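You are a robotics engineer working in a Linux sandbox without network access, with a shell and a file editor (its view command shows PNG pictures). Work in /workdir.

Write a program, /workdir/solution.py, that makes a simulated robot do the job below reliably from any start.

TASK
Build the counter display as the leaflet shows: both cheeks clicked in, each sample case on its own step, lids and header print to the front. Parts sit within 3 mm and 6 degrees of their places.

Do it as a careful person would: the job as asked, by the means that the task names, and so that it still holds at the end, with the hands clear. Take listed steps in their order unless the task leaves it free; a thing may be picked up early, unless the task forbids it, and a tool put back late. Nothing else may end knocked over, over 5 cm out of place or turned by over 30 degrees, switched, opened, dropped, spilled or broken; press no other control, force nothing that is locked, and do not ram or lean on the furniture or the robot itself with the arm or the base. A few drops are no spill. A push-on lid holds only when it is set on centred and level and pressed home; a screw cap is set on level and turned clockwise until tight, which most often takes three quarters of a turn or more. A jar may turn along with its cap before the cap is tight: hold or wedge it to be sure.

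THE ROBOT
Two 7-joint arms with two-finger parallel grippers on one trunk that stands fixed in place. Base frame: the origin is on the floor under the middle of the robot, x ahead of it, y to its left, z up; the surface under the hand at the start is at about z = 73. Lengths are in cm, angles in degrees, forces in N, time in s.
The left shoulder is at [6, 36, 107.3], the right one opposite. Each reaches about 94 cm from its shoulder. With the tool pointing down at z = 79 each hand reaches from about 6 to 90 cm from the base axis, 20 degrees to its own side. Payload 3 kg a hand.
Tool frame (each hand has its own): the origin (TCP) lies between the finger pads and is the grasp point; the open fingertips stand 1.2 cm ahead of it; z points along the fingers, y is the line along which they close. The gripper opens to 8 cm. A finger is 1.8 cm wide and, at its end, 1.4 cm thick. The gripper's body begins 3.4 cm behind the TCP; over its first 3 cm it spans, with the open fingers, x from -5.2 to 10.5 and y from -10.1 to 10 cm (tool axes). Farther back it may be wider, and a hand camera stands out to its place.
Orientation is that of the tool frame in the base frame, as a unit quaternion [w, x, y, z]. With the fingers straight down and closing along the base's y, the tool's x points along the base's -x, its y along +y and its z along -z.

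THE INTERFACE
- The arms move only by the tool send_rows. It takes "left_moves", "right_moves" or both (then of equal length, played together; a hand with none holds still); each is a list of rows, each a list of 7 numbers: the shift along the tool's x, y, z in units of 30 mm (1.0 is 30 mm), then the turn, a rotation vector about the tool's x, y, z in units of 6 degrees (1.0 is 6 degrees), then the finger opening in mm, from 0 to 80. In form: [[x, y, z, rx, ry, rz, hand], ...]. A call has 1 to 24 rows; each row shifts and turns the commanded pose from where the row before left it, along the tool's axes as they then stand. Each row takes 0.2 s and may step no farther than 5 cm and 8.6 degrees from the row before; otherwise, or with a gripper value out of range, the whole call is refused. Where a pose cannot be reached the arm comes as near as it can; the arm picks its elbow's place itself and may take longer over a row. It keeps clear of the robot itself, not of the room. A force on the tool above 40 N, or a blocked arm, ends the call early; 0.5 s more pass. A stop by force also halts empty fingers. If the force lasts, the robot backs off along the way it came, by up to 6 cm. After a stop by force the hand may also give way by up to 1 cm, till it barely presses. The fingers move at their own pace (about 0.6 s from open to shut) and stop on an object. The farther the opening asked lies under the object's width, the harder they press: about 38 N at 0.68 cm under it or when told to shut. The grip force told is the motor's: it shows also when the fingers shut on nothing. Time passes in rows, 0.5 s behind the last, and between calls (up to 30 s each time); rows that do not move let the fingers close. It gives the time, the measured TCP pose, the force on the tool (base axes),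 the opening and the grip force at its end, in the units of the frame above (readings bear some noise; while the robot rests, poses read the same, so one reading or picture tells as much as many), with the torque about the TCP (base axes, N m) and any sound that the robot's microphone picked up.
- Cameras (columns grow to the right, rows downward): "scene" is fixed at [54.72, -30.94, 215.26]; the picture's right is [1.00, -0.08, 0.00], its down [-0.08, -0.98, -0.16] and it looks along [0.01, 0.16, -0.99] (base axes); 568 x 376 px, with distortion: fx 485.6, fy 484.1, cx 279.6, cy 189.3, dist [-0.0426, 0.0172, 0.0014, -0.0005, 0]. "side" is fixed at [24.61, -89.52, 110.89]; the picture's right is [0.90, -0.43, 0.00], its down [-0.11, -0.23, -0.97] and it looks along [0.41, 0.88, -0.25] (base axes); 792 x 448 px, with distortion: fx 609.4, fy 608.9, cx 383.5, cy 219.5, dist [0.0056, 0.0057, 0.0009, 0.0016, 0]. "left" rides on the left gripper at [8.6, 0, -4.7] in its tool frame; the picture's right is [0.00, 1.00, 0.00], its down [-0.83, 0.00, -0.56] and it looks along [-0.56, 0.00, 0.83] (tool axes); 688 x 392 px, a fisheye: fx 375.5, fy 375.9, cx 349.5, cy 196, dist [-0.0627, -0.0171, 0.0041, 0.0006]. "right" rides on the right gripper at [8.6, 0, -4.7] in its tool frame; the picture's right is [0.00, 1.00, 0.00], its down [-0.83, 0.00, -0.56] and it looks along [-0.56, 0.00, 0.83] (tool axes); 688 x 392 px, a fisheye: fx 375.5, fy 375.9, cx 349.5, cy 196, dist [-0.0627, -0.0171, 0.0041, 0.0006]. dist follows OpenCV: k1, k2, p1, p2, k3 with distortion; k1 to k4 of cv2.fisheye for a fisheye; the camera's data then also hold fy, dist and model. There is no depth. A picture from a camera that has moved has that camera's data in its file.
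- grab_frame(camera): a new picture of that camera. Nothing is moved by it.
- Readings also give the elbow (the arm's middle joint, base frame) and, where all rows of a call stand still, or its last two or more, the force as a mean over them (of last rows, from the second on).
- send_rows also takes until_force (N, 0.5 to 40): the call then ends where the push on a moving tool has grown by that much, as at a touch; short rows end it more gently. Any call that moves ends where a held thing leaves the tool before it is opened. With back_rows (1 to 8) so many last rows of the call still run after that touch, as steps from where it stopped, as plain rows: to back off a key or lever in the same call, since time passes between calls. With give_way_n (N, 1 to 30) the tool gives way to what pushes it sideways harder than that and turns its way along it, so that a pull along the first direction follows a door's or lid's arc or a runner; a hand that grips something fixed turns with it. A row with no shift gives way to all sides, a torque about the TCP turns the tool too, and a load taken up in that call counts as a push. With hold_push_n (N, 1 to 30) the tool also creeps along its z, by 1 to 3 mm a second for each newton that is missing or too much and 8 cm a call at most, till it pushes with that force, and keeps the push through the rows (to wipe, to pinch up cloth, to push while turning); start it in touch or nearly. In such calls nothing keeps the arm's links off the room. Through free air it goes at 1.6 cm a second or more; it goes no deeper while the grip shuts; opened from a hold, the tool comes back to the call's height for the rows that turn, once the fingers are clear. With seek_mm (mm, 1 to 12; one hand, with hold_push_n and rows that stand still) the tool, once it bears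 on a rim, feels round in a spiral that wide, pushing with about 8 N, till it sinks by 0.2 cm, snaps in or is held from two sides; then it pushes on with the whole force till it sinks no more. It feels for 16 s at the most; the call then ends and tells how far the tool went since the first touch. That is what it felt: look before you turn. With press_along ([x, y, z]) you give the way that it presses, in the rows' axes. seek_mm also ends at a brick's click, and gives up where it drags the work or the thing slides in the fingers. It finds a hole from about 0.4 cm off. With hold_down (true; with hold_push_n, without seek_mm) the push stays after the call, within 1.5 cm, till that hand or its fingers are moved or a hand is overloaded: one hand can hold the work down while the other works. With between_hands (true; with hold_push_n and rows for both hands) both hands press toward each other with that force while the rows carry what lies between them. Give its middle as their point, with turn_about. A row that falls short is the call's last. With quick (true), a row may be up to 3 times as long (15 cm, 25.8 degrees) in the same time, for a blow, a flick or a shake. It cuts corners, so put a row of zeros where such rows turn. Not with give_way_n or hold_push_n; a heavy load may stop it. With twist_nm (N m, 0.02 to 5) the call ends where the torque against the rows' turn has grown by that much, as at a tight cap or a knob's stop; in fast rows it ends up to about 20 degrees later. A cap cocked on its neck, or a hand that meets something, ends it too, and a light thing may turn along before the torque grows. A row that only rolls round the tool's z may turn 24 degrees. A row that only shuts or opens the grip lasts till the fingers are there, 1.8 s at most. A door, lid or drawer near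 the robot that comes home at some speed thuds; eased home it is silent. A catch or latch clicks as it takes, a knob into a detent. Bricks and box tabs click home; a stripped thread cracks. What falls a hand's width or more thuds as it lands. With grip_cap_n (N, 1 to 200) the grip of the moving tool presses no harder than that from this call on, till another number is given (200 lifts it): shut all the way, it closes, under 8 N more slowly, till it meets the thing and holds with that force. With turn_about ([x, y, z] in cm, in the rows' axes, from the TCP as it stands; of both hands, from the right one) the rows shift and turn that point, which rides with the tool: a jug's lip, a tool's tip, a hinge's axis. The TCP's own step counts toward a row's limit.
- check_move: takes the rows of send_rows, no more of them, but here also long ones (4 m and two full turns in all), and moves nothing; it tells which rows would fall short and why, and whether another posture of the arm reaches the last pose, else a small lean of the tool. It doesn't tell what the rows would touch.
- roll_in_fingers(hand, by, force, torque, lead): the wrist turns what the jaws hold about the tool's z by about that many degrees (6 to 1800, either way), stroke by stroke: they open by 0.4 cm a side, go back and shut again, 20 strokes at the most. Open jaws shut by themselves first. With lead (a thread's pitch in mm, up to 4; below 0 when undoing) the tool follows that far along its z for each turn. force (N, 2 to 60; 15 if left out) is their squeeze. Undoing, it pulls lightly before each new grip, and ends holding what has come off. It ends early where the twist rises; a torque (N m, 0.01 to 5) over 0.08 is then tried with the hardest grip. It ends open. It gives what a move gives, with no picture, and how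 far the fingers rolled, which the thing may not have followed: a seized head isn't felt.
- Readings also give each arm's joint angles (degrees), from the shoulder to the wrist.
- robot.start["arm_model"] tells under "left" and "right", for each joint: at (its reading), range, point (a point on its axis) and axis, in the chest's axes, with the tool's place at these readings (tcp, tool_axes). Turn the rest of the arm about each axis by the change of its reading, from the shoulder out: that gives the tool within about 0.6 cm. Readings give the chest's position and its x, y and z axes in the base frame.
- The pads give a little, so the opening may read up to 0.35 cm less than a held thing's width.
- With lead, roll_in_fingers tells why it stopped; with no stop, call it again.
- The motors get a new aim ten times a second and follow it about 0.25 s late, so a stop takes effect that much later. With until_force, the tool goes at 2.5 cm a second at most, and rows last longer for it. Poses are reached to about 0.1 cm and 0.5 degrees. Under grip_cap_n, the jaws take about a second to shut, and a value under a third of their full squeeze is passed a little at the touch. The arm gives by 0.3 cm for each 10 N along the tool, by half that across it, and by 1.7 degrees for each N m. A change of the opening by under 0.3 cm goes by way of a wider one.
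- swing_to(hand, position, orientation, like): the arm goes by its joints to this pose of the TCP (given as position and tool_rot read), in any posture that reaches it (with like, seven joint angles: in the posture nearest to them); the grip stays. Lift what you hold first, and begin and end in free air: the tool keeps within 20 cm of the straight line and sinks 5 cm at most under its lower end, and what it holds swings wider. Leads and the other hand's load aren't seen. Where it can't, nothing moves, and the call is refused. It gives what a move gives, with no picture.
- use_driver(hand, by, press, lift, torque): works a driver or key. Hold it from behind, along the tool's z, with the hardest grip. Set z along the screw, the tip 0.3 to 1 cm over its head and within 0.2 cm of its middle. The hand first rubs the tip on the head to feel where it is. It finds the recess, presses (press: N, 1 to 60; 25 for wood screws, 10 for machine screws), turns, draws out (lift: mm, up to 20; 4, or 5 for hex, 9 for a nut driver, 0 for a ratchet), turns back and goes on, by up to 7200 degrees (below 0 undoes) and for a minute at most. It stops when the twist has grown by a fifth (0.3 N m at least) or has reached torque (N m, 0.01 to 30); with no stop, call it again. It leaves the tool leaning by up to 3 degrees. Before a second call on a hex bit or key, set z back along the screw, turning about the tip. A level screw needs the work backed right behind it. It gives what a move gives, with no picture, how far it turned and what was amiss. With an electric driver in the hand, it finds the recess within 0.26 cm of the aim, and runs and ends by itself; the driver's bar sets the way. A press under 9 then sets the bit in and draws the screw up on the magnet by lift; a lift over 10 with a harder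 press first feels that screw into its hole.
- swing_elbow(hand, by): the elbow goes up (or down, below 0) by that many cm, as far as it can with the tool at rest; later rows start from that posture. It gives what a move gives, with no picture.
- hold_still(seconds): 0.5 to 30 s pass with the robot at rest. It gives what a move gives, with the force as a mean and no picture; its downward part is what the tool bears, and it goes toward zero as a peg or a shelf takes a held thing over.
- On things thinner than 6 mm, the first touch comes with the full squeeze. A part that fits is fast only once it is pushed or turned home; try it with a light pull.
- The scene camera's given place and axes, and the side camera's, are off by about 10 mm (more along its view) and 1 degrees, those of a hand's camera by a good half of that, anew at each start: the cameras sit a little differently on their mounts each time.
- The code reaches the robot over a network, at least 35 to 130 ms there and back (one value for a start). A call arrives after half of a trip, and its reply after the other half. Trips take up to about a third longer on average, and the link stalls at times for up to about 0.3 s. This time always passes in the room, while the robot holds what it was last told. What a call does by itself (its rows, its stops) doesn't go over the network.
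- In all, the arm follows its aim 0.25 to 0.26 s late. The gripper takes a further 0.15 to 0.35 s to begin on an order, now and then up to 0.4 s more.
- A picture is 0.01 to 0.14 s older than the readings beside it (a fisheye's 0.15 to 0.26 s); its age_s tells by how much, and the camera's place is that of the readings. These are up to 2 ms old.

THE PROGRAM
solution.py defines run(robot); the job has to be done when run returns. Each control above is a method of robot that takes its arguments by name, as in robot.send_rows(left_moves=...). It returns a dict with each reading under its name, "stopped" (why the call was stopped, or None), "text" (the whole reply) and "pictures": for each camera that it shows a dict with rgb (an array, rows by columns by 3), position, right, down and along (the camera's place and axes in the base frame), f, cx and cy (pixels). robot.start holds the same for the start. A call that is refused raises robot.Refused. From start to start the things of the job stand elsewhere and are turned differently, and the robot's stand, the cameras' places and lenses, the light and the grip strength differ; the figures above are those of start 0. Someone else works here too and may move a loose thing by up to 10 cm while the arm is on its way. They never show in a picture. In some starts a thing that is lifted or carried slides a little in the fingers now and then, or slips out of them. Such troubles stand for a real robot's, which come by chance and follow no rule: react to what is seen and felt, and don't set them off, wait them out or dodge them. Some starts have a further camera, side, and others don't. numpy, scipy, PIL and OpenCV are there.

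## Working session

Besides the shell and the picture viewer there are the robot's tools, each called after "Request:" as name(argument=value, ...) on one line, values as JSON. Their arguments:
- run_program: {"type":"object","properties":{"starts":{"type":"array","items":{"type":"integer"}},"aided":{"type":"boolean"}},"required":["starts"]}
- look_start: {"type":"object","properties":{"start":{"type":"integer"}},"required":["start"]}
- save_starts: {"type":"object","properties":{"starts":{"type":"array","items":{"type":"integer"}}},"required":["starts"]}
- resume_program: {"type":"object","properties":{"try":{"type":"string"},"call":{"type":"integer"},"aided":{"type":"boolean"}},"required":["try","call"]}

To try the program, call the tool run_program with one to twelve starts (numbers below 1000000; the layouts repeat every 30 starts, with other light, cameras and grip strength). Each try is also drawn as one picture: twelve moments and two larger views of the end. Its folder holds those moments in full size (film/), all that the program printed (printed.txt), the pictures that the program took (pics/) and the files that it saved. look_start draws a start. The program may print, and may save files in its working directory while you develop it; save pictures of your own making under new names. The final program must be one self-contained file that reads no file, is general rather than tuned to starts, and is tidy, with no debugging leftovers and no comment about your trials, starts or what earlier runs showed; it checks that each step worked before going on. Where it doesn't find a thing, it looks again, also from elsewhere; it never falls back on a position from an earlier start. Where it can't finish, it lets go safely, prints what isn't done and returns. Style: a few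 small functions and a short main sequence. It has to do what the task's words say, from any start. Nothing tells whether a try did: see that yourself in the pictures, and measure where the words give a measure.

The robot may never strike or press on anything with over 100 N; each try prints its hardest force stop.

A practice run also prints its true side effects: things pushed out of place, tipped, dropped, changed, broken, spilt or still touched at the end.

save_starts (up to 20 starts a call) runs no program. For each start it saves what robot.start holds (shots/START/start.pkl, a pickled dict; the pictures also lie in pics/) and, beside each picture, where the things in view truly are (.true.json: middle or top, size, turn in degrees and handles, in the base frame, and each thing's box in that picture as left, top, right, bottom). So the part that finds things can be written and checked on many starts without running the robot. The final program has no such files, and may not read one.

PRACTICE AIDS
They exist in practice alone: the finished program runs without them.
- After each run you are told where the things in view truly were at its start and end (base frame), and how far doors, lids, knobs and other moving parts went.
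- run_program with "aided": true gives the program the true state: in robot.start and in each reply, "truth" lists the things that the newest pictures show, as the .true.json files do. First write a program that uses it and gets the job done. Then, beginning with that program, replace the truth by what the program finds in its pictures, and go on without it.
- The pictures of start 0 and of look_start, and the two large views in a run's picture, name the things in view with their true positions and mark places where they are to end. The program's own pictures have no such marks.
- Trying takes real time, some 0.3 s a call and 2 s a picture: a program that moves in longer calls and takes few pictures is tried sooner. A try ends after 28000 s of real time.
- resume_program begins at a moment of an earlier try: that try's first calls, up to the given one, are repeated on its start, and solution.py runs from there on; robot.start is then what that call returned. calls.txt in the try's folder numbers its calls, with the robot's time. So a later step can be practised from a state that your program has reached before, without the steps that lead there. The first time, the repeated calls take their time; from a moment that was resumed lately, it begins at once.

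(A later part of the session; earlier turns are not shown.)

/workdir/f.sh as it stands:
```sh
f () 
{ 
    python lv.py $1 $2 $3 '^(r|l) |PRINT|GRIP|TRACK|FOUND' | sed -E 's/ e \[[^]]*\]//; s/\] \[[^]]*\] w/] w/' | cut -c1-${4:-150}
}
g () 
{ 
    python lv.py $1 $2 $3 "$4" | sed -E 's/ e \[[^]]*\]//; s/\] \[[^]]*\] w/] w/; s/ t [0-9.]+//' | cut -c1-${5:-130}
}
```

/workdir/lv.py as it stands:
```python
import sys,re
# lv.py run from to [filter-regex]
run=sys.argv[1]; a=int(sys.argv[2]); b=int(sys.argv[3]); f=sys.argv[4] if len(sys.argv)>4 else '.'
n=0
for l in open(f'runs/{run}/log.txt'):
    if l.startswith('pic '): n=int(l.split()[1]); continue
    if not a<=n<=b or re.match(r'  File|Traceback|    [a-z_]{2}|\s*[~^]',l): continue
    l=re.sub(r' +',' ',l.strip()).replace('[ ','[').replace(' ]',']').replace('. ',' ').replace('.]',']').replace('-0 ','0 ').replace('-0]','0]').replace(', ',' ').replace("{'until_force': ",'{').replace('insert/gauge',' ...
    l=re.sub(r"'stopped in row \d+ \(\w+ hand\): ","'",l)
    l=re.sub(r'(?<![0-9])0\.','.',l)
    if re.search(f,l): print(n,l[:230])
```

Request:
run_program(starts=[44,37,50,32,33,42,48,49,56,57,45,53], aided=true)

```text
start 44: the program ran to its end; ended at 835 s after 550 calls; force stops 0; side effects: none; picture: runs/022_start44/film.png
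truly, at the start (base frame, cm): display lip middle [38.3, 18.0, 76.1], turned -90.0 degrees; display lip middle [42.9, 18.0, 76.1], turned -90.0 degrees; display lip middle [47.5, 18.0, 76.1], turned -90.0 degrees; display lip middle [52.1, 18.0, 76.1], turned -90.0 degrees; display lip middle [56.7, 18.0, 76.1], turned -90.0 degrees; black sample case middle [50.5, -37.5, 78.2], turned -88.0 degrees; red sample case middle [62.7, -37.8, 78.2], turned -92.0 degrees; yellow sample case middle [44.4, -37.2, 78.2], turned -88.0 degrees; green sample case middle [56.6, -37.4, 78.2], turned -92.0 degrees; blue sample case middle [38.3, -37.9, 78.2], turned -88.0 degrees; header card middle [62.1, 18.0, 81.8], turned -90.0 degrees; left cheek middle [51.8, 4.8, 82.0], turned -90.0 degrees; right cheek middle [51.8, -23.8, 82.0], turned -90.0 degrees; stepped display foot middle [52.8, -9.5, 79.1], turned -90.0 degrees; display kit board middle [50.8, -9.5, 74.8], turned -90.0 degrees
truly, at the end (base frame, cm): display lip middle [58.6, -9.4, 85.9], turned -90.0 degrees; display lip middle [54.6, -9.4, 83.9], turned -90.0 degrees; display lip middle [50.6, -9.5, 81.9], turned -90.0 degrees; display lip middle [46.6, -9.6, 79.9], turned -90.0 degrees; display lip middle [42.6, -9.5, 77.9], turned -90.0 degrees; black sample case middle [44.6, -9.3, 80.0], turned -90.0 degrees; red sample case middle [48.7, -9.3, 82.0], turned -89.0 degrees; yellow sample case middle [52.6, -9.5, 84.0], turned -90.0 degrees; green sample case middle [56.7, -9.5, 86.0], turned -90.0 degrees; blue sample case middle [60.7, -9.6, 88.0], turned -91.0 degrees; header card middle [62.6, -9.4, 91.6], turned -90.0 degrees; left cheek middle [52.6, -2.7, 82.6], turned -90.0 degrees; right cheek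 middle [52.6, -16.3, 82.6], turned -90.0 degrees; reject base with a missing corner middle [22.0, 61.0, 86.1], turned 98.0 degrees; open cardboard box middle [53.2, 80.7, 93.0], turned 0.0 degrees
t 832.5 pics 91 cpu 147 | pic 91

start 37: the program ran to its end; ended at 811 s after 496 calls; force stops 0; side effects: none; picture: runs/022_start37/film.png
truly, at the start (base frame, cm): display lip middle [58.3, 18.0, 76.1], turned -90.0 degrees; display lip middle [62.9, 18.0, 76.1], turned -90.0 degrees; display lip middle [67.5, 18.0, 76.1], turned -90.0 degrees; display lip middle [72.1, 18.0, 76.1], turned -90.0 degrees; display lip middle [76.7, 18.0, 76.1], turned -90.0 degrees; black sample case middle [70.5, -37.5, 78.2], turned -88.0 degrees; red sample case middle [82.7, -37.8, 78.2], turned -92.0 degrees; yellow sample case middle [65.3, -38.8, 78.2], turned 95.0 degrees; green sample case middle [76.6, -37.4, 78.2], turned -92.0 degrees; blue sample case middle [57.7, -36.3, 78.2], turned -76.0 degrees; header card middle [82.1, 18.0, 81.8], turned -90.0 degrees; left cheek middle [71.8, 4.8, 82.0], turned -90.0 degrees; right cheek middle [71.8, -23.8, 82.0], turned -90.0 degrees; stepped display foot middle [72.8, -9.5, 79.1], turned -90.0 degrees; display kit board middle [70.8, -9.5, 74.8], turned -90.0 degrees
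truly, at the end (base frame, cm): display lip middle [78.8, -9.4, 85.9], turned -91.0 degrees; display lip middle [74.8, -9.2, 83.9], turned -91.0 degrees; display lip middle [70.8, -9.2, 81.9], turned -91.0 degrees; display lip middle [66.8, -9.2, 79.9], turned -91.0 degrees; display lip middle [62.8, -9.1, 77.9], turned -91.0 degrees; black sample case middle [64.8, -9.0, 80.0], turned -90.0 degrees; red sample case middle [68.9, -9.1, 82.0], turned -90.0 degrees; yellow sample case middle [72.8, -9.2, 84.0], turned -91.0 degrees; green sample case middle [76.8, -9.3, 86.0], turned -91.0 degrees; blue sample case middle [80.8, -9.2, 88.0], turned -91.0 degrees; header card middle [82.8, -9.3, 91.6], turned -91.0 degrees; left cheek middle [72.9, -2.4, 82.6], turned -90.0 degrees; right cheek middle [72.7, -16.0, 82.6], turned -91.0 degrees; reject base with a missing corner middle [42.0, 61.0, 86.1], turned 98.0 degrees; ribbed case lid middle [27.0, 64.0, 86.4], turned -7.0 degrees; card case middle [27.0, 64.0, 86.1], turned -7.0 degrees
t 808.7 pics 87 cpu 136 | pic 87

start 50: the program ran to its end; ended at 990 s after 623 calls; force stops 0; side effects: none; picture: runs/022_start50/film.png
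truly, at the start (base frame, cm): display lip middle [58.3, 18.0, 76.1], turned -90.0 degrees; display lip middle [62.9, 18.0, 76.1], turned -90.0 degrees; display lip middle [67.5, 18.0, 76.1], turned -90.0 degrees; display lip middle [72.1, 18.0, 76.1], turned -90.0 degrees; display lip middle [76.7, 18.0, 76.1], turned -90.0 degrees; black sample case middle [70.5, -37.5, 78.2], turned -88.0 degrees; red sample case middle [82.7, -37.8, 78.2], turned -92.0 degrees; yellow sample case middle [64.4, -37.2, 78.2], turned -88.0 degrees; green sample case middle [76.6, -37.4, 78.2], turned -92.0 degrees; blue sample case middle [58.3, -37.9, 78.2], turned -88.0 degrees; header card middle [82.1, 18.0, 81.8], turned -90.0 degrees; left cheek middle [71.8, 4.8, 82.0], turned -90.0 degrees; right cheek middle [71.8, -23.8, 82.0], turned -90.0 degrees; stepped display foot middle [72.8, -9.5, 79.1], turned -90.0 degrees
truly, at the end (base frame, cm): display lip middle [78.5, -9.7, 85.9], turned -90.0 degrees; display lip middle [74.5, -9.7, 83.9], turned -90.0 degrees; display lip middle [70.5, -9.8, 81.9], turned -90.0 degrees; display lip middle [66.5, -9.7, 79.9], turned -90.0 degrees; display lip middle [62.5, -9.8, 77.9], turned -90.0 degrees; black sample case middle [64.6, -9.6, 80.0], turned -89.0 degrees; red sample case middle [68.5, -9.6, 82.0], turned -90.0 degrees; yellow sample case middle [72.6, -10.0, 84.0], turned -89.0 degrees; green sample case middle [76.4, -9.6, 86.0], turned -90.0 degrees; blue sample case middle [80.4, -9.4, 88.0], turned -90.0 degrees; header card middle [82.5, -9.6, 91.6], turned -90.0 degrees; left cheek middle [72.6, -2.9, 82.6], turned -90.0 degrees; right cheek middle [72.6, -16.5, 82.6], turned -90.0 degrees; reject base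 with a missing corner middle [42.0, 61.0, 86.1], turned 98.0 degrees
the green case slipped out of the right hand | pic 81
t 987.0 pics 106 cpu 170 | pic 106

start 32: the program ran to its end; ended at 827 s after 532 calls; force stops 0; side effects: none; picture: runs/022_start32/film.png
truly, at the start (base frame, cm): display lip middle [48.3, 33.0, 76.1], turned -90.0 degrees; display lip middle [52.9, 33.0, 76.1], turned -90.0 degrees; display lip middle [57.5, 33.0, 76.1], turned -90.0 degrees; display lip middle [62.1, 33.0, 76.1], turned -90.0 degrees; display lip middle [66.7, 33.0, 76.1], turned -90.0 degrees; black sample case middle [60.5, -22.5, 78.2], turned -88.0 degrees; red sample case middle [72.7, -22.9, 78.2], turned -92.0 degrees; yellow sample case middle [54.4, -22.2, 78.2], turned -88.0 degrees; green sample case middle [66.6, -22.4, 78.2], turned -92.0 degrees; blue sample case middle [46.9, -20.9, 78.2], turned -53.0 degrees; header card middle [72.1, 33.0, 81.8], turned -90.0 degrees; left cheek middle [61.8, 19.8, 82.0], turned -90.0 degrees; right cheek middle [61.8, -8.8, 82.0], turned -90.0 degrees; stepped display foot middle [62.8, 5.5, 79.1], turned -90.0 degrees; display kit board middle [60.8, 5.5, 74.8], turned -90.0 degrees
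truly, at the end (base frame, cm): display lip middle [68.6, 5.9, 85.9], turned -91.0 degrees; display lip middle [64.6, 5.8, 83.9], turned -91.0 degrees; display lip middle [60.6, 6.0, 81.9], turned -91.0 degrees; display lip middle [56.6, 6.0, 79.9], turned -91.0 degrees; display lip middle [52.6, 6.1, 77.9], turned -91.0 degrees; black sample case middle [54.5, 6.2, 80.0], turned -92.0 degrees; red sample case middle [58.6, 6.0, 82.0], turned -91.0 degrees; yellow sample case middle [62.7, 5.9, 84.0], turned -91.0 degrees; green sample case middle [66.5, 5.9, 86.0], turned -91.0 degrees; blue sample case middle [70.6, 5.9, 88.0], turned -91.0 degrees; header card middle [72.6, 5.8, 91.6], turned -91.0 degrees; left cheek middle [62.7, 12.7, 82.6], turned -91.0 degrees; right cheek middle [62.6, -0.9, 82.6], turned -91.0 degrees; reject base with a missing corner middle [32.0, 76.0, 86.1], turned 98.0 degrees
t 823.5 pics 91 cpu 150 | pic 91

start 33: the program ran to its end; ended at 775 s after 494 calls; force stops 0; side effects: none; picture: runs/022_start33/film.png
truly, at the start (base frame, cm): display lip middle [53.3, 18.0, 76.1], turned -90.0 degrees; display lip middle [57.9, 18.0, 76.1], turned -90.0 degrees; display lip middle [62.5, 18.0, 76.1], turned -90.0 degrees; display lip middle [67.1, 18.0, 76.1], turned -90.0 degrees; display lip middle [71.7, 18.0, 76.1], turned -90.0 degrees; black sample case middle [65.5, -37.5, 78.2], turned -88.0 degrees; red sample case middle [77.7, -37.9, 78.2], turned -92.0 degrees; yellow sample case middle [59.4, -37.2, 78.2], turned -88.0 degrees; green sample case middle [71.6, -37.4, 78.2], turned -92.0 degrees; blue sample case middle [53.3, -37.9, 78.2], turned -88.0 degrees; header card middle [77.1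, 18.0, 81.8], turned -90.0 degrees; left cheek middle [66.8, 4.8, 82.0], turned -90.0 degrees; right cheek middle [66.8, -23.8, 82.0], turned -90.0 degrees; stepped display foot middle [67.8, -9.5, 79.1], turned -90.0 degrees; display kit board middle [65.8, -9.5, 74.8], turned -90.0 degrees
truly, at the end (base frame, cm): display lip middle [73.7, -9.4, 85.9], turned -90.0 degrees; display lip middle [69.7, -9.5, 83.9], turned -90.0 degrees; display lip middle [65.7, -9.5, 81.9], turned -90.0 degrees; display lip middle [61.7, -9.5, 79.9], turned -90.0 degrees; display lip middle [57.6, -9.5, 77.9], turned -90.0 degrees; black sample case middle [59.7, -9.3, 80.0], turned -90.0 degrees; red sample case middle [63.8, -9.5, 82.0], turned -90.0 degrees; yellow sample case middle [67.8, -9.5, 84.0], turned -89.0 degrees; green sample case middle [71.7, -9.4, 86.0], turned -90.0 degrees; blue sample case middle [75.8, -9.5, 88.0], turned -89.0 degrees; header card middle [77.6, -9.4, 91.6], turned -90.0 degrees; left cheek middle [67.7, -2.7, 82.6], turned -90.0 degrees; right cheek middle [67.7, -16.3, 82.6], turned -90.0 degrees
t 772.5 pics 87 cpu 136 | pic 87

start 42: the program ran to its end; ended at 871 s after 526 calls; force stops 0; side effects: none; picture: runs/022_start42/film.png
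truly, at the start (base frame, cm): display lip middle [53.3, 18.0, 76.1], turned -90.0 degrees; display lip middle [57.9, 18.0, 76.1], turned -90.0 degrees; display lip middle [62.5, 18.0, 76.1], turned -90.0 degrees; display lip middle [67.1, 18.0, 76.1], turned -90.0 degrees; display lip middle [71.7, 18.0, 76.1], turned -90.0 degrees; black sample case middle [65.5, -37.5, 78.2], turned -88.0 degrees; red sample case middle [77.7, -37.8, 78.2], turned -92.0 degrees; yellow sample case middle [59.4, -37.2, 78.2], turned -88.0 degrees; green sample case middle [71.6, -37.4, 78.2], turned -92.0 degrees; blue sample case middle [53.3, -37.9, 78.2], turned -88.0 degrees; header card middle [77.1, 18.0, 81.8], turned -90.0 degrees; left cheek middle [66.8, 4.8, 82.0], turned -90.0 degrees; right cheek middle [66.8, -23.8, 82.0], turned -90.0 degrees; stepped display foot middle [67.8, -9.5, 79.1], turned -90.0 degrees; display kit board middle [65.8, -9.5, 74.8], turned -90.0 degrees
truly, at the end (base frame, cm): display lip middle [73.6, -9.2, 85.9], turned -90.0 degrees; display lip middle [69.5, -9.2, 83.9], turned -90.0 degrees; display lip middle [65.6, -9.2, 81.9], turned -90.0 degrees; display lip middle [61.6, -9.2, 79.9], turned -90.0 degrees; display lip middle [57.6, -9.2, 77.9], turned -90.0 degrees; black sample case middle [59.5, -9.2, 80.0], turned -90.0 degrees; red sample case middle [63.7, -9.2, 82.0], turned -90.0 degrees; yellow sample case middle [67.6, -9.4, 84.0], turned -89.0 degrees; green sample case middle [71.4, -9.2, 86.0], turned -90.0 degrees; blue sample case middle [75.5, -9.3, 88.0], turned -89.0 degrees; header card middle [77.6, -9.2, 91.6], turned -90.0 degrees; left cheek middle [67.6, -2.4, 82.6], turned -90.0 degrees; right cheek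 middle [67.6, -16.0, 82.6], turned -90.0 degrees; reject base with a missing corner middle [37.0, 61.0, 86.1], turned 98.0 degrees
the right cheek does not go in | pic 30
t 867.8 pics 92 cpu 160 | pic 92

start 48: the program ran to its end; ended at 944 s after 587 calls; force stops 0; side effects: none; picture: runs/022_start48/film.png
truly, at the start (base frame, cm): display lip middle [43.3, 28.0, 76.1], turned -90.0 degrees; display lip middle [47.9, 28.0, 76.1], turned -90.0 degrees; display lip middle [52.5, 28.0, 76.1], turned -90.0 degrees; display lip middle [57.1, 28.0, 76.1], turned -90.0 degrees; display lip middle [61.7, 28.0, 76.1], turned -90.0 degrees; black sample case middle [55.5, -27.5, 78.2], turned -88.0 degrees; red sample case middle [68.8, -30.7, 78.2], turned -81.0 degrees; yellow sample case middle [49.4, -27.2, 78.2], turned -88.0 degrees; green sample case middle [60.1, -29.5, 78.2], turned 85.0 degrees; blue sample case middle [43.3, -27.9, 78.2], turned -88.0 degrees; header card middle [67.1, 28.0, 81.8], turned -90.0 degrees; left cheek middle [56.8, 14.8, 82.0], turned -90.0 degrees; right cheek middle [56.8, -13.8, 82.0], turned -90.0 degrees; stepped display foot middle [57.8, 0.5, 79.1], turned -90.0 degrees; display kit board middle [55.8, 0.5, 74.8], turned -90.0 degrees
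truly, at the end (base frame, cm): display lip middle [63.5, 0.7, 85.9], turned -90.0 degrees; display lip middle [59.5, 0.6, 83.9], turned -90.0 degrees; display lip middle [55.4, 0.7, 81.9], turned -90.0 degrees; display lip middle [51.5, 0.7, 79.9], turned -90.0 degrees; display lip middle [47.4, 0.7, 77.9], turned -90.0 degrees; black sample case middle [49.4, 0.8, 80.0], turned -91.0 degrees; red sample case middle [53.3, 0.7, 82.0], turned -90.0 degrees; yellow sample case middle [57.5, 0.7, 84.0], turned -91.0 degrees; green sample case middle [61.4, 0.6, 86.0], turned -90.0 degrees; blue sample case middle [65.6, 0.8, 88.0], turned -90.0 degrees; header card middle [67.4, 0.7, 91.6], turned -90.0 degrees; left cheek middle [57.5, 7.5, 82.6], turned -90.0 degrees; right cheek middle [57.5, -6.1, 82.6], turned -90.0 degrees; reject base with a missing corner middle [27.0, 71.0, 86.1], turned 98.0 degrees
t 940.5 pics 99 cpu 162 | pic 99

start 49: the program ran to its end; ended at 889 s after 546 calls; force stops 0; side effects: none; picture: runs/022_start49/film.png
truly, at the start (base frame, cm): display lip middle [48.3, 18.0, 76.1], turned -90.0 degrees; display lip middle [52.9, 18.0, 76.1], turned -90.0 degrees; display lip middle [57.5, 18.0, 76.1], turned -90.0 degrees; display lip middle [62.1, 18.0, 76.1], turned -90.0 degrees; display lip middle [66.7, 18.0, 76.1], turned -90.0 degrees; black sample case middle [60.5, -37.5, 78.2], turned -88.0 degrees; red sample case middle [72.7, -37.8, 78.2], turned -92.0 degrees; yellow sample case middle [54.4, -37.2, 78.2], turned -88.0 degrees; green sample case middle [66.6, -37.4, 78.2], turned -92.0 degrees; blue sample case middle [48.3, -37.9, 78.2], turned -88.0 degrees; header card middle [72.1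, 18.0, 81.8], turned -90.0 degrees; left cheek middle [61.8, 4.8, 82.0], turned -90.0 degrees; right cheek middle [61.8, -23.8, 82.0], turned -90.0 degrees; stepped display foot middle [62.8, -9.5, 79.1], turned -90.0 degrees; display kit board middle [60.8, -9.5, 74.8], turned -90.0 degrees
truly, at the end (base frame, cm): display lip middle [68.7, -9.3, 85.9], turned -91.0 degrees; display lip middle [64.7, -9.1, 83.9], turned -91.0 degrees; display lip middle [60.7, -9.1, 81.9], turned -91.0 degrees; display lip middle [56.8, -9.1, 79.9], turned -91.0 degrees; display lip middle [52.7, -9.1, 77.9], turned -91.0 degrees; black sample case middle [54.8, -9.0, 80.0], turned -91.0 degrees; red sample case middle [58.9, -8.9, 82.0], turned -91.0 degrees; yellow sample case middle [62.8, -9.1, 84.0], turned -91.0 degrees; green sample case middle [66.8, -9.3, 86.0], turned -91.0 degrees; blue sample case middle [70.9, -9.3, 88.0], turned -91.0 degrees; header card middle [72.7, -9.2, 91.6], turned -91.0 degrees; left cheek middle [62.9, -2.3, 82.6], turned -91.0 degrees; right cheek middle [62.7, -15.9, 82.6], turned -91.0 degrees; reject base with a missing corner middle [32.0, 61.0, 86.1], turned 98.0 degrees; ribbed case lid middle [17.0, 64.0, 86.4], turned -7.0 degrees; card case middle [17.0, 64.0, 86.1], turned -7.0 degrees
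the right cheek is not to be seen in its place | pic 30
t 885.5 pics 95 cpu 149 | pic 95

start 56: the program ran to its end; ended at 892 s after 571 calls; force stops 0; side effects: none; picture: runs/022_start56/film.png
truly, at the start (base frame, cm): display lip middle [53.3, 18.0, 76.1], turned -90.0 degrees; display lip middle [57.9, 18.0, 76.1], turned -90.0 degrees; display lip middle [62.5, 18.0, 76.1], turned -90.0 degrees; display lip middle [67.1, 18.0, 76.1], turned -90.0 degrees; display lip middle [71.7, 18.0, 76.1], turned -90.0 degrees; black sample case middle [65.5, -37.5, 78.2], turned -88.0 degrees; red sample case middle [77.7, -37.8, 78.2], turned -92.0 degrees; yellow sample case middle [59.4, -37.2, 78.2], turned -88.0 degrees; green sample case middle [70.0, -40.9, 78.2], turned -94.0 degrees; blue sample case middle [53.3, -37.9, 78.2], turned -88.0 degrees; header card middle [77.1, 18.0, 81.8], turned -90.0 degrees; left cheek middle [66.8, 4.8, 82.0], turned -90.0 degrees; right cheek middle [66.8, -23.8, 82.0], turned -90.0 degrees; stepped display foot middle [67.8, -9.5, 79.1], turned -90.0 degrees; display kit board middle [65.8, -9.5, 74.8], turned -90.0 degrees
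truly, at the end (base frame, cm): display lip middle [73.6, -9.6, 85.9], turned -89.0 degrees; display lip middle [69.6, -9.7, 83.9], turned -89.0 degrees; display lip middle [65.7, -9.8, 81.9], turned -89.0 degrees; display lip middle [61.6, -9.9, 79.9], turned -89.0 degrees; display lip middle [57.6, -9.9, 77.9], turned -89.0 degrees; black sample case middle [59.8, -9.8, 80.0], turned -89.0 degrees; red sample case middle [63.6, -9.9, 82.0], turned -89.0 degrees; yellow sample case middle [67.6, -9.8, 84.0], turned -89.0 degrees; green sample case middle [71.8, -9.6, 86.0], turned -89.0 degrees; blue sample case middle [75.6, -9.6, 88.0], turned -89.0 degrees; header card middle [77.6, -9.5, 91.6], turned -89.0 degrees; left cheek middle [67.6, -2.9, 82.6], turned -89.0 degrees; right cheek middle [67.8, -16.5, 82.6], turned -89.0 degrees; reject base with a missing corner middle [37.0, 61.0, 86.1], turned 98.0 degrees; ribbed case lid middle [22.0, 64.0, 86.4], turned -7.0 degrees; card case middle [22.0, 64.0, 86.1], turned -7.0 degrees
the right cheek was not found | pic 12
the left cheek does not go in | pic 37
t 889.3 pics 104 cpu 159 | pic 104

start 57: the program ran to its end; ended at 824 s after 529 calls; force stops 0; side effects: none; picture: runs/022_start57/film.png
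truly, at the start (base frame, cm): display lip middle [53.3, 18.0, 76.1], turned -90.0 degrees; display lip middle [57.9, 18.0, 76.1], turned -90.0 degrees; display lip middle [62.5, 18.0, 76.1], turned -90.0 degrees; display lip middle [67.1, 18.0, 76.1], turned -90.0 degrees; display lip middle [71.7, 18.0, 76.1], turned -90.0 degrees; black sample case middle [65.5, -37.5, 78.2], turned -88.0 degrees; red sample case middle [77.7, -37.8, 78.2], turned -92.0 degrees; yellow sample case middle [59.4, -37.2, 78.2], turned -88.0 degrees; green sample case middle [71.6, -37.4, 78.2], turned -92.0 degrees; blue sample case middle [53.3, -37.9, 78.2], turned -88.0 degrees; header card middle [77.1, 18.0, 81.8], turned -90.0 degrees; left cheek middle [66.8, 4.8, 82.0], turned -90.0 degrees; right cheek middle [66.8, -23.8, 82.0], turned -90.0 degrees; stepped display foot middle [67.8, -9.5, 79.1], turned -90.0 degrees; display kit board middle [65.8, -9.5, 74.8], turned -90.0 degrees; leaflet middle [98.0, -6.8, 86.3], turned -94.0 degrees
truly, at the end (base frame, cm): display lip middle [73.2, -9.3, 85.9], turned -91.0 degrees; display lip middle [69.2, -9.2, 83.9], turned -91.0 degrees; display lip middle [65.2, -9.1, 81.9], turned -91.0 degrees; display lip middle [61.2, -9.0, 79.9], turned -91.0 degrees; display lip middle [57.2, -9.1, 77.9], turned -91.0 degrees; black sample case middle [59.3, -9.1, 80.0], turned -91.0 degrees; red sample case middle [63.2, -9.0, 82.0], turned -91.0 degrees; yellow sample case middle [67.3, -9.2, 84.0], turned -91.0 degrees; green sample case middle [71.2, -9.2, 86.0], turned -91.0 degrees; blue sample case middle [75.1, -9.3, 88.0], turned -91.0 degrees; header card middle [77.2, -9.3, 91.6], turned -91.0 degrees; left cheek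 middle [67.4, -2.4, 82.6], turned -91.0 degrees; right cheek middle [67.1, -16.0, 82.6], turned -91.0 degrees; reject base with a missing corner middle [37.0, 61.0, 86.1], turned 98.0 degrees; ribbed case lid middle [22.0, 64.0, 86.4], turned -7.0 degrees
the right cheek does not go in | pic 30
t 820.4 pics 92 cpu 143 | pic 92

start 45: the program ran to its end; ended at 907 s after 568 calls; force stops 0; side effects: none; picture: runs/022_start45/film.png
truly, at the start (base frame, cm): display lip middle [38.3, 23.0, 76.1], turned -90.0 degrees; display lip middle [42.9, 23.0, 76.1], turned -90.0 degrees; display lip middle [47.5, 23.0, 76.1], turned -90.0 degrees; display lip middle [52.1, 23.0, 76.1], turned -90.0 degrees; display lip middle [56.7, 23.0, 76.1], turned -90.0 degrees; black sample case middle [50.5, -32.5, 78.2], turned -88.0 degrees; red sample case middle [62.7, -32.8, 78.2], turned -92.0 degrees; yellow sample case middle [44.4, -32.2, 78.2], turned -88.0 degrees; green sample case middle [56.6, -32.4, 78.2], turned -92.0 degrees; blue sample case middle [38.3, -32.9, 78.2], turned -88.0 degrees; header card middle [62.1, 23.0, 81.8], turned -90.0 degrees; left cheek middle [51.8, 9.8, 82.0], turned -90.0 degrees; right cheek middle [51.8, -18.8, 82.0], turned -90.0 degrees; stepped display foot middle [52.8, -4.5, 79.1], turned -90.0 degrees; display kit board middle [50.8, -4.5, 74.8], turned -90.0 degrees; leaflet middle [81.3, 8.0, 86.3], turned -90.0 degrees
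truly, at the end (base frame, cm): display lip middle [58.9, -4.2, 85.9], turned -91.0 degrees; display lip middle [54.9, -4.2, 83.9], turned -91.0 degrees; display lip middle [50.9, -4.1, 81.9], turned -91.0 degrees; display lip middle [46.9, -4.0, 79.9], turned -91.0 degrees; display lip middle [42.9, -4.0, 77.9], turned -91.0 degrees; black sample case middle [45.0, -4.0, 80.0], turned -91.0 degrees; red sample case middle [49.0, -4.1, 82.0], turned -91.0 degrees; yellow sample case middle [52.9, -4.1, 84.0], turned -91.0 degrees; green sample case middle [57.0, -4.2, 86.0], turned -92.0 degrees; blue sample case middle [61.0, -4.3, 88.0], turned -91.0 degrees; header card middle [62.8, -4.3, 91.6], turned -91.0 degrees; left cheek middle [53.0, 2.7, 82.6], turned -91.0 degrees; right cheek middle [52.8, -10.9, 82.6], turned -91.0 degrees; reject base with a missing corner middle [22.0, 66.0, 86.1], turned 98.0 degrees
t 904.1 pics 93 cpu 151 | pic 93

start 53: the program ran to its end; ended at 992 s after 583 calls; force stops 0; side effects: none; picture: runs/022_start53/film.png
truly, at the start (base frame, cm): display lip middle [58.3, 18.0, 76.1], turned -90.0 degrees; display lip middle [62.9, 18.0, 76.1], turned -90.0 degrees; display lip middle [67.5, 18.0, 76.1], turned -90.0 degrees; display lip middle [72.1, 18.0, 76.1], turned -90.0 degrees; display lip middle [76.7, 18.0, 76.1], turned -90.0 degrees; black sample case middle [70.2, -35.8, 78.2], turned 86.0 degrees; red sample case middle [82.7, -37.8, 78.2], turned -92.0 degrees; yellow sample case middle [63.8, -35.4, 78.2], turned 87.0 degrees; green sample case middle [76.6, -37.4, 78.2], turned -92.0 degrees; blue sample case middle [58.3, -37.9, 78.2], turned -88.0 degrees; header card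 middle [82.1, 18.0, 81.8], turned -90.0 degrees; left cheek middle [71.8, 4.8, 82.0], turned -90.0 degrees; right cheek middle [71.8, -23.8, 82.0], turned -90.0 degrees; stepped display foot middle [72.8, -9.5, 79.1], turned -90.0 degrees; display kit board middle [70.8, -9.5, 74.8], turned -90.0 degrees
truly, at the end (base frame, cm): display lip middle [78.4, -8.9, 85.9], turned -90.0 degrees; display lip middle [74.4, -8.8, 83.9], turned -91.0 degrees; display lip middle [70.4, -8.8, 81.9], turned -90.0 degrees; display lip middle [66.5, -8.8, 79.9], turned -91.0 degrees; display lip middle [62.4, -8.8, 77.9], turned -90.0 degrees; black sample case middle [64.4, -8.8, 80.0], turned -91.0 degrees; red sample case middle [68.3, -8.9, 82.0], turned -91.0 degrees; yellow sample case middle [72.5, -8.8, 84.0], turned -90.0 degrees; green sample case middle [76.4, -8.9, 86.0], turned -90.0 degrees; blue sample case middle [80.4, -8.8, 88.0], turned -90.0 degrees; header card middle [82.4, -8.8, 91.6], turned -90.0 degrees; left cheek middle [72.5, -2.0, 82.6], turned -90.0 degrees; right cheek middle [72.4, -15.6, 82.6], turned -90.0 degrees; reject base with a missing corner middle [42.0, 61.0, 86.1], turned 98.0 degrees; ribbed case lid middle [27.0, 64.0, 86.4], turned -7.0 degrees; card case middle [27.0, 64.0, 86.1], turned -7.0 degrees
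the header is no longer where it was | pic 87
t 988.8 pics 100 cpu 190 | pic 100
```

```bash
cd /workdir; python vd.py '022*'; . ./f.sh; f 022_start42 24 34 190 | head -120
```

```text
022_start32 foot [62.6, 5.9] -91 lips 5 dz 0.0 | bla -0.10,0.15  red -0.00,0.01  yel 0.10,-0.02  gre -0.10,0.04  blu -0.00,0.10
022_start33 foot [67.7, -9.5] -90 lips 5 dz 0.0 | bla 0.00,0.21  red 0.10,-0.01  yel 0.10,-0.02  gre 0.00,0.06  blu 0.10,-0.06
022_start37 foot [72.8, -9.2] -91 lips 5 dz 0.0 | bla -0.00,0.12  red 0.10,0.08  yel -0.00,0.04  gre 0.00,-0.00  blu -0.00,0.16
022_start42 foot [67.6, -9.2] -90 lips 5 dz 0.0 | bla -0.10,0.00  red 0.10,0.00  yel -0.00,-0.20  gre -0.20,0.00  blu -0.10,-0.10
022_start44 foot [52.6, -9.5] -90 lips 5 dz 0.0 | bla 0.00,0.24  red 0.10,0.20  yel -0.00,-0.03  gre 0.10,-0.07  blu 0.10,-0.20
022_start45 foot [52.9, -4.1] -91 lips 5 dz 0.0 | bla 0.10,0.01  red 0.10,-0.03  yel -0.00,0.02  gre 0.10,-0.02  blu 0.10,-0.06
022_start48 foot [57.5, 0.7] -90 lips 5 dz 0.0 | bla -0.10,0.10  red -0.20,0.01  yel -0.00,0.02  gre -0.10,-0.07  blu 0.10,0.14
022_start49 foot [62.8, -9.1] -91 lips 5 dz 0.0 | bla -0.00,0.07  red 0.10,0.21  yel -0.00,0.05  gre 0.00,-0.11  blu 0.10,-0.07
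022_start50 foot [72.6, -9.7] -90 lips 5 dz 0.0 | bla 0.00,0.17  red -0.10,0.15  yel -0.00,-0.28  gre -0.20,0.10  blu -0.20,0.28!!
022_start53 foot [72.5, -8.8] -91 lips 5 dz 0.0 | bla -0.10,-0.04  red -0.20,-0.10  yel -0.00,0.03  gre -0.10,-0.04  blu -0.10,0.10
022_start56 foot [67.7, -9.7] -89 lips 5 dz 0.0 | bla 0.10,0.09  red -0.10,-0.09  yel -0.10,-0.07  gre 0.10,0.05  blu -0.10,-0.03
022_start57 foot [67.2, -9.2] -91 lips 5 dz 0.0 | bla 0.10,-0.05  red -0.00,0.11  yel 0.10,-0.02  gre -0.00,0.04  blu -0.10,-0.00
24 TRACK pick right cheek moved [-.05 0 0 0 -.02 -.57] err [-.02 -.01 .01 -.54 0] sup .78
24 r pick 1 [66.55 -24.08 86.39] F [.5 -.2 .5] w 3.99 t 169.1
24 r pick 8 {4} [66.47 -24.02 82.37] F [.1 .0 -.3] w 3.99 t 171.3
24 r pick 4 [66.47 -24.02 82.37] F [1.6 1.0 -.3] w .79 t 173.3
24 r insert 3 [66.32 -24.05 84.29] F [-.8 -.3 -2.5] w .79 t 174.5
24 r insert 1 [66.33 -24.09 87.22] F [.2 .1 -2.3] w .79 t 175.4
24 r insert 2 [67.3 -17.95 87.53] F [.5 .2 -2.8] w .79 t 176.4
24 l gauge 12 [54.5 -2.17 96.68] F [.8 -.3 .5] w 7.96 t 179.6 ['left hand out of reach approached as far as the arm can: row 12 (row 12: the arm would meet the other arm; short by .6 cm and
24 l gauge 1 [54.53 -2.14 96.7] F [.3 .0 -.5] w 7.96 t 180.4 ['left hand out of reach approached as far as the arm can: row 1 (row 1: the arm would meet the other arm; short by .6 cm and 1.0
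26 TRACK gauge foot moved [-.02 .01 0 0 0 .05] err [-.06 .11 0 .16 0] sup .78
26 TRACK gauge right cheek moved [-.01 -.09 -.05 -.08 .04 -.02] err [-.02 -.06 .04 -.05 0] sup .80
26 r insert/enter 2 [67.05 -16.54 86.23] F [-1.0 -1.1 -2.0] w .79 t 186.7
26 r insert/enter 1 [67.18 -16.46 85.8] F [.1 -2.8 -2.7] w .79 t 187.5
26 r insert/enter 1 [67.15 -16.47 85.53] F [.6 -1.2 -1.9] w .79 t 188.3
26 r insert/enter 5 {3} [67.22 -16.45 85.34] F [.9 -1.4 -2.1] w .79 t 189.5 ['touch']
26 r insert 3 [67.23 -16.42 87.21] F [.5 .0 -1.3] w .79 t 190.7
26 l insert 12 [44.86 41.94 110.04] F [-1.0 -.4 .8] w 7.96 t 193.8
26 r insert 3 [67.1 -16.55 96.27] F [.1 .2 -3.6] w .79 t 195.0
26 r insert 1 [67.22 -17.7 96.39] F [1.3 .1 -2.1] w .79 t 196.0
26 r insert 3 [67.34 -17.68 87.68] F [-.1 .4 -1.6] w .79 t 197.2
26 l gauge 12 [54.69 -2.26 96.6] F [-.9 .4 -.4] w 7.96 t 200.3
28 TRACK gauge foot moved [0 .13 0 0 0 .09] err [-.06 .04 0 .25 0] sup .74
28 TRACK gauge right cheek moved [-.01 0 .03 -.14 .04 -.02] err [-.01 .01 .03 -.02 0] sup .82
28 r insert/enter 2 [67.12 -16.45 86.1] F [-.7 .4 -2.4] w .79 t 206.4
28 r insert/enter 1 [67.24 -16.41 85.72] F [.4 .1 -1.6] w .79 t 207.2
28 r insert/enter 1 [67.22 -16.36 85.31] F [.1 -1.0 -2.9] w .79 t 208.1
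28 r insert/enter 5 {3} [67.22 -16.34 84.7] F [-.7 -1.6 -3.1] w .79 t 209.6 ['touch']
28 r insert 3 [67.28 -16.34 86.78] F [.1 -1.6 -1.6] w .79 t 210.8
28 l insert 12 [45.03 42.16 109.88] F [-.7 .3 -.1] w 7.96 t 213.8
28 r insert 3 [67.19 -16.35 95.72] F [-.8 -.4 -2.2] w .79 t 215.1
28 r insert 1 [67.14 -17.67 95.74] F [.1 -.5 -2.4] w .79 t 216.0
28 r insert 3 [67.17 -17.67 87.68] F [.5 1.7 -1.1] w .79 t 217.3
28 l gauge 12 [54.68 -2.5 96.5] F [.1 -.5 .4] w 7.96 t 220.3
30 TRACK gauge foot moved [.01 0 0 0 0 -.12] err [-.05 .04 0 .13 0] sup .82
30 TRACK gauge right cheek moved [-.01 -.05 .03 .27 .02 -.04] err [.1 .01 .11 .39 0] sup .79
30 r insert/enter 2 [67.05 -16.35 85.94] F [.4 -1.4 -1.5] w .79 t 226.1
30 r insert/enter 1 [67.18 -16.35 85.8] F [-.2 -.9 -1.1] w .79 t 226.9
30 r insert/enter 1 [67.15 -16.29 85.38] F [-.6 -2.7 -2.0] w .79 t 227.8
30 r insert/enter 5 {3} [67.03 -16.27 85.11] F [-.1 -.4 -2.3] w .79 t 228.9 ['touch']
30 PRINT the right cheek does not go in
30 r look_again 3 [67.06 -16.53 95.6] F [-.1 .2 -2.4] w .79 t 230.4
30 r look_again 10 [45 -41.9 110.02] F [.6 .3 -2.1] w .79 t 233.0
30 l look_again 13 [48.41 -23 94.35] F [.0 -1.1 -.4] w 7.96 t 236.3
31 TRACK look_again foot moved [-.06 .03 0 0 0 .09] err [-.11 -.03 0 .22 0] sup .96
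31 r insert 3 [45 -41.97 111.95] F [-.8 .2 -1.8] w .79 t 239.7
31 l insert 17 [45.25 41.94 110.15] F [.3 .3 .3] w 7.96 t 244.6
31 r insert 11 [67.12 -17.72 87.61] F [-.2 .2 -1.2] w .79 t 247.4
31 l gauge 12 [54.48 -2.51 96.65] F [-.6 .4 -.1] w 7.96 t 252.6
33 TRACK gauge foot moved [.06 .06 0 0 0 -.18] err [-.05 .03 0 .04 0] sup .81
33 TRACK gauge right cheek moved [0 .24 -.17 .1 -.01 .03] err [-.14 .05 -.07 .08 0] sup .74
33 r insert/enter 2 [67.32 -16.28 86.22] F [.4 -1.6 -.5] w .79 t 258.4
33 r insert/enter 1 [67.3 -16.28 85.9] F [-.1 -.2 -1.8] w .79 t 259.2
33 r insert/enter 1 [67.3 -16.28 85.57] F [.3 -.6 -1.7] w .79 t 260.1
33 r insert/enter 5 {3} [67.36 -16.28 84.25] F [-.2 .3 -1.3] w .79 t 261.7
33 r insert/enter 12 {3} [66.62 -16.23 84.34] F [-.5 -1.0 -2.3] w .79 t 264.8 ['touch']
33 r insert/enter 4 {5} [67.23 -16.29 83.71] F [-.6 .7 -1.8] w .79 t 266.2
33 r insert 5 {6} [67.23 -16.29 83.1] F [-.6 .2 -1.5] w .79 t 267.7 ['touch']
33 r insert 10 {18} [67.26 -16.29 82.98] F [-2.7 -.8 1.7] w .79 t 269.8 ['heard: snap' 'touch']
33 r 4 [67.26 -16.29 82.98] F [-.3 .7 -1.4] w 2.99 t 271.6
33 r 3 [67.3 -16.33 88.34] F [1.2 -.2 -1.6] w 2.99 t 272.8
33 r inspect 11 [45.08 -41.91 110.01] F [-.4 -.8 -.8] w 2.99 t 276.1
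33 l inspect 3 [54.81 -1.53 87.68] F [-.6 -.8 -.7] w 7.96 t 278.1
```

```bash
cd /workdir; . ./f.sh; g 022_start57 24 34 'enter|TRACK|PRINT|insert [0-9]+ \{' 120; echo; g 022_start56 30 41 'enter|TRACK|PRINT|insert [0-9]+ \{' 120
```

```text
24 TRACK pick right cheek moved [.1 0 0 0 0 -.07] err [.02 .05 .01 -.14 0] sup .78
26 TRACK gauge foot moved [.04 .14 0 0 0 -.05] err [-.06 -.01 0 -.08 0] sup .86
26 TRACK gauge right cheek moved [-.01 .04 0 .02 .05 0] err [-.01 -.02 .06 .16 0] sup .87
26 r insert/enter 2 [67.03 -16.59 86.07] F [-.1 -.5 -1.3] w .79
26 r insert/enter 1 [67.12 -16.54 85.7] F [-.4 -.8 -2.9] w .79
26 r insert/enter 1 [67.12 -16.57 85.42] F [.0 -1.6 -2.6] w .79
26 r insert/enter 5 {3} [67.12 -16.6 84.74] F [.0 -.4 -2.6] w .79 ['touch']
28 TRACK gauge foot moved [.02 .05 0 0 0 -.11] err [-.04 .04 0 -.19 0] sup .83
28 TRACK gauge right cheek moved [0 -.06 .02 .15 .02 -.02] err [0 .01 .04 .08 0] sup .80
28 r insert/enter 2 [67.05 -16.56 86.04] F [.0 .0 -1.6] w .79
28 r insert/enter 1 [67.05 -16.58 85.68] F [-.8 .2 -2.5] w .79
28 r insert/enter 1 [67.08 -16.57 85.34] F [.2 -.6 -1.3] w .79
28 r insert/enter 5 {3} [67.06 -16.55 84.74] F [-.6 .5 -2.4] w .79 ['touch']
30 TRACK gauge foot moved [0 .07 0 0 0 -.14] err [.06 .02 0 -.33 0] sup .83
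30 TRACK gauge right cheek moved [0 .18 -.04 .2 .05 .01] err [-.05 .03 .04 -.35 0] sup .84
30 r insert/enter 2 [67.08 -16.55 86.11] F [.0 -.2 -1.9] w .79
30 r insert/enter 1 [67.07 -16.49 85.6] F [.0 .2 -1.6] w .79
30 r insert/enter 1 [67.22 -16.45 85.46] F [-.1 -1.1 -1.0] w .79
30 r insert/enter 5 {3} [67.19 -16.45 84.72] F [-.3 .4 -1.6] w .79 ['touch']
30 PRINT the right cheek does not go in
31 TRACK look_again foot moved [-.04 -.05 0 0 0 -.05] err [.03 -.13 0 -.38 0] sup .97
33 TRACK gauge foot moved [.05 .1 0 0 0 -.15] err [.08 -.03 0 -.53 0] sup .76
33 TRACK gauge right cheek moved [0 -.07 0 .1 .03 -.02] err [.01 -.02 -.02 .52 0] sup .85
33 r insert/enter 2 [67.07 -16.45 86.06] F [.0 .4 -2.0] w .79
33 r insert/enter 1 [67.08 -16.45 85.73] F [-.4 -.2 -1.3] w .79
33 r insert/enter 1 [67.09 -16.43 85.46] F [-.4 .9 -1.7] w .79
33 r insert/enter 5 {3} [67 -16.41 84.12] F [-.4 -.5 -2.0] w .79
33 r insert/enter 11 {3} [66.25 -16.37 84.17] F [.9 .0 -1.9] w .79 ['touch']
33 r insert/enter 4 {5} [66.81 -16.38 83.54] F [-.3 .7 -1.8] w .79
33 r insert 4 {6} [66.82 -16.39 83.1] F [-.3 -.3 .5] w .79 ['touch']
33 r insert 10 {18} [66.8 -16.37 82.98] F [-.1 .3 .9] w .79 ['heard: snap' 'touch']

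31 TRACK pick left cheek moved [-.01 0 0 0 0 .02] err [.01 -.02 0 .1 0] sup .71
33 TRACK gauge foot moved [-.02 -.02 0 0 0 .09] err [-.07 -.05 0 .16 0] sup .90
33 TRACK gauge left cheek moved [0 0 -.04 0 -.05 0] err [-.03 0 -.06 .47 0] sup .91
33 l insert/enter 2 [67.34 -2.52 86] F [-.4 .3 -1.7] w .79
33 l insert/enter 1 [67.34 -2.59 85.87] F [.5 1.5 -1.6] w .79
33 l insert/enter 1 [67.41 -2.53 85.48] F [-.4 .7 -2.6] w .79
33 l insert/enter 5 {3} [67.38 -2.55 84.75] F [.8 .3 -2.0] w .77 ['touch']
35 TRACK gauge foot moved [-.01 -.1 0 0 0 .15] err [-.08 -.05 0 .3 0] sup .89
35 TRACK gauge left cheek moved [0 .04 -.02 .15 -.03 .01] err [-.02 .02 -.01 -.09 0] sup .83
35 l insert/enter 2 [67.41 -2.63 85.91] F [-.7 .9 -1.8] w .81
35 l insert/enter 1 [67.36 -2.61 85.74] F [.2 .4 -1.6] w .81
35 l insert/enter 1 [67.39 -2.6 85.5] F [-.3 .3 -2.2] w .81
35 l insert/enter 5 {3} [67.5 -2.66 84.66] F [.9 1.0 -2.8] w .77 ['touch']
37 TRACK gauge foot moved [.04 -.12 0 0 0 .36] err [-.04 -.08 0 -.34 0] sup .93
37 TRACK gauge left cheek moved [0 .04 .02 .03 -.03 .01] err [-.08 .03 -.01 .21 0] sup .80
37 l insert/enter 2 [67.41 -2.68 85.85] F [-.2 .1 -1.9] w .8
37 l insert/enter 1 [67.36 -2.77 85.65] F [.2 .1 -2.5] w .8
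37 l insert/enter 1 [67.5 -2.76 85.51] F [.5 1.3 -1.3] w .8
37 l insert/enter 5 {3} [67.43 -2.78 84.69] F [.4 .6 -3.1] w .77 ['touch']
37 PRINT the left cheek does not go in
38 TRACK look_again foot moved [.04 -.1 0 0 0 .05] err [0 -.08 0 -.29 0] sup .98
40 TRACK gauge foot moved [-.05 0 0 0 0 .1] err [-.05 -.08 0 -.19 0] sup .90
40 TRACK gauge left cheek moved [0 .02 .01 .18 -.02 .01] err [-.04 -.03 -.07 -.39 0] sup .76
40 l insert/enter 2 [67.26 -2.82 86.07] F [-.2 .5 -1.9] w .77
40 l insert/enter 1 [67.34 -2.83 85.65] F [-.4 .0 -2.1] w .77
40 l insert/enter 1 [67.34 -2.87 85.45] F [-.2 1.9 -2.4] w .77
40 l insert/enter 5 {3} [67.41 -3.02 84.16] F [.5 .7 -2.6] w .77
40 l insert/enter 12 {3} [66.83 -2.9 84.27] F [.1 .0 -2.4] w .77 ['touch']
40 l insert/enter 4 {5} [67.47 -2.96 83.51] F [-.6 -1.0 -1.8] w .77
40 l insert 4 {6} [67.45 -2.97 83.06] F [-1.0 -.1 -.3] w .77 ['touch']
40 l insert 10 {18} [67.41 -2.96 82.92] F [.2 .3 .1] w .77 ['heard: snap' 'touch']
```

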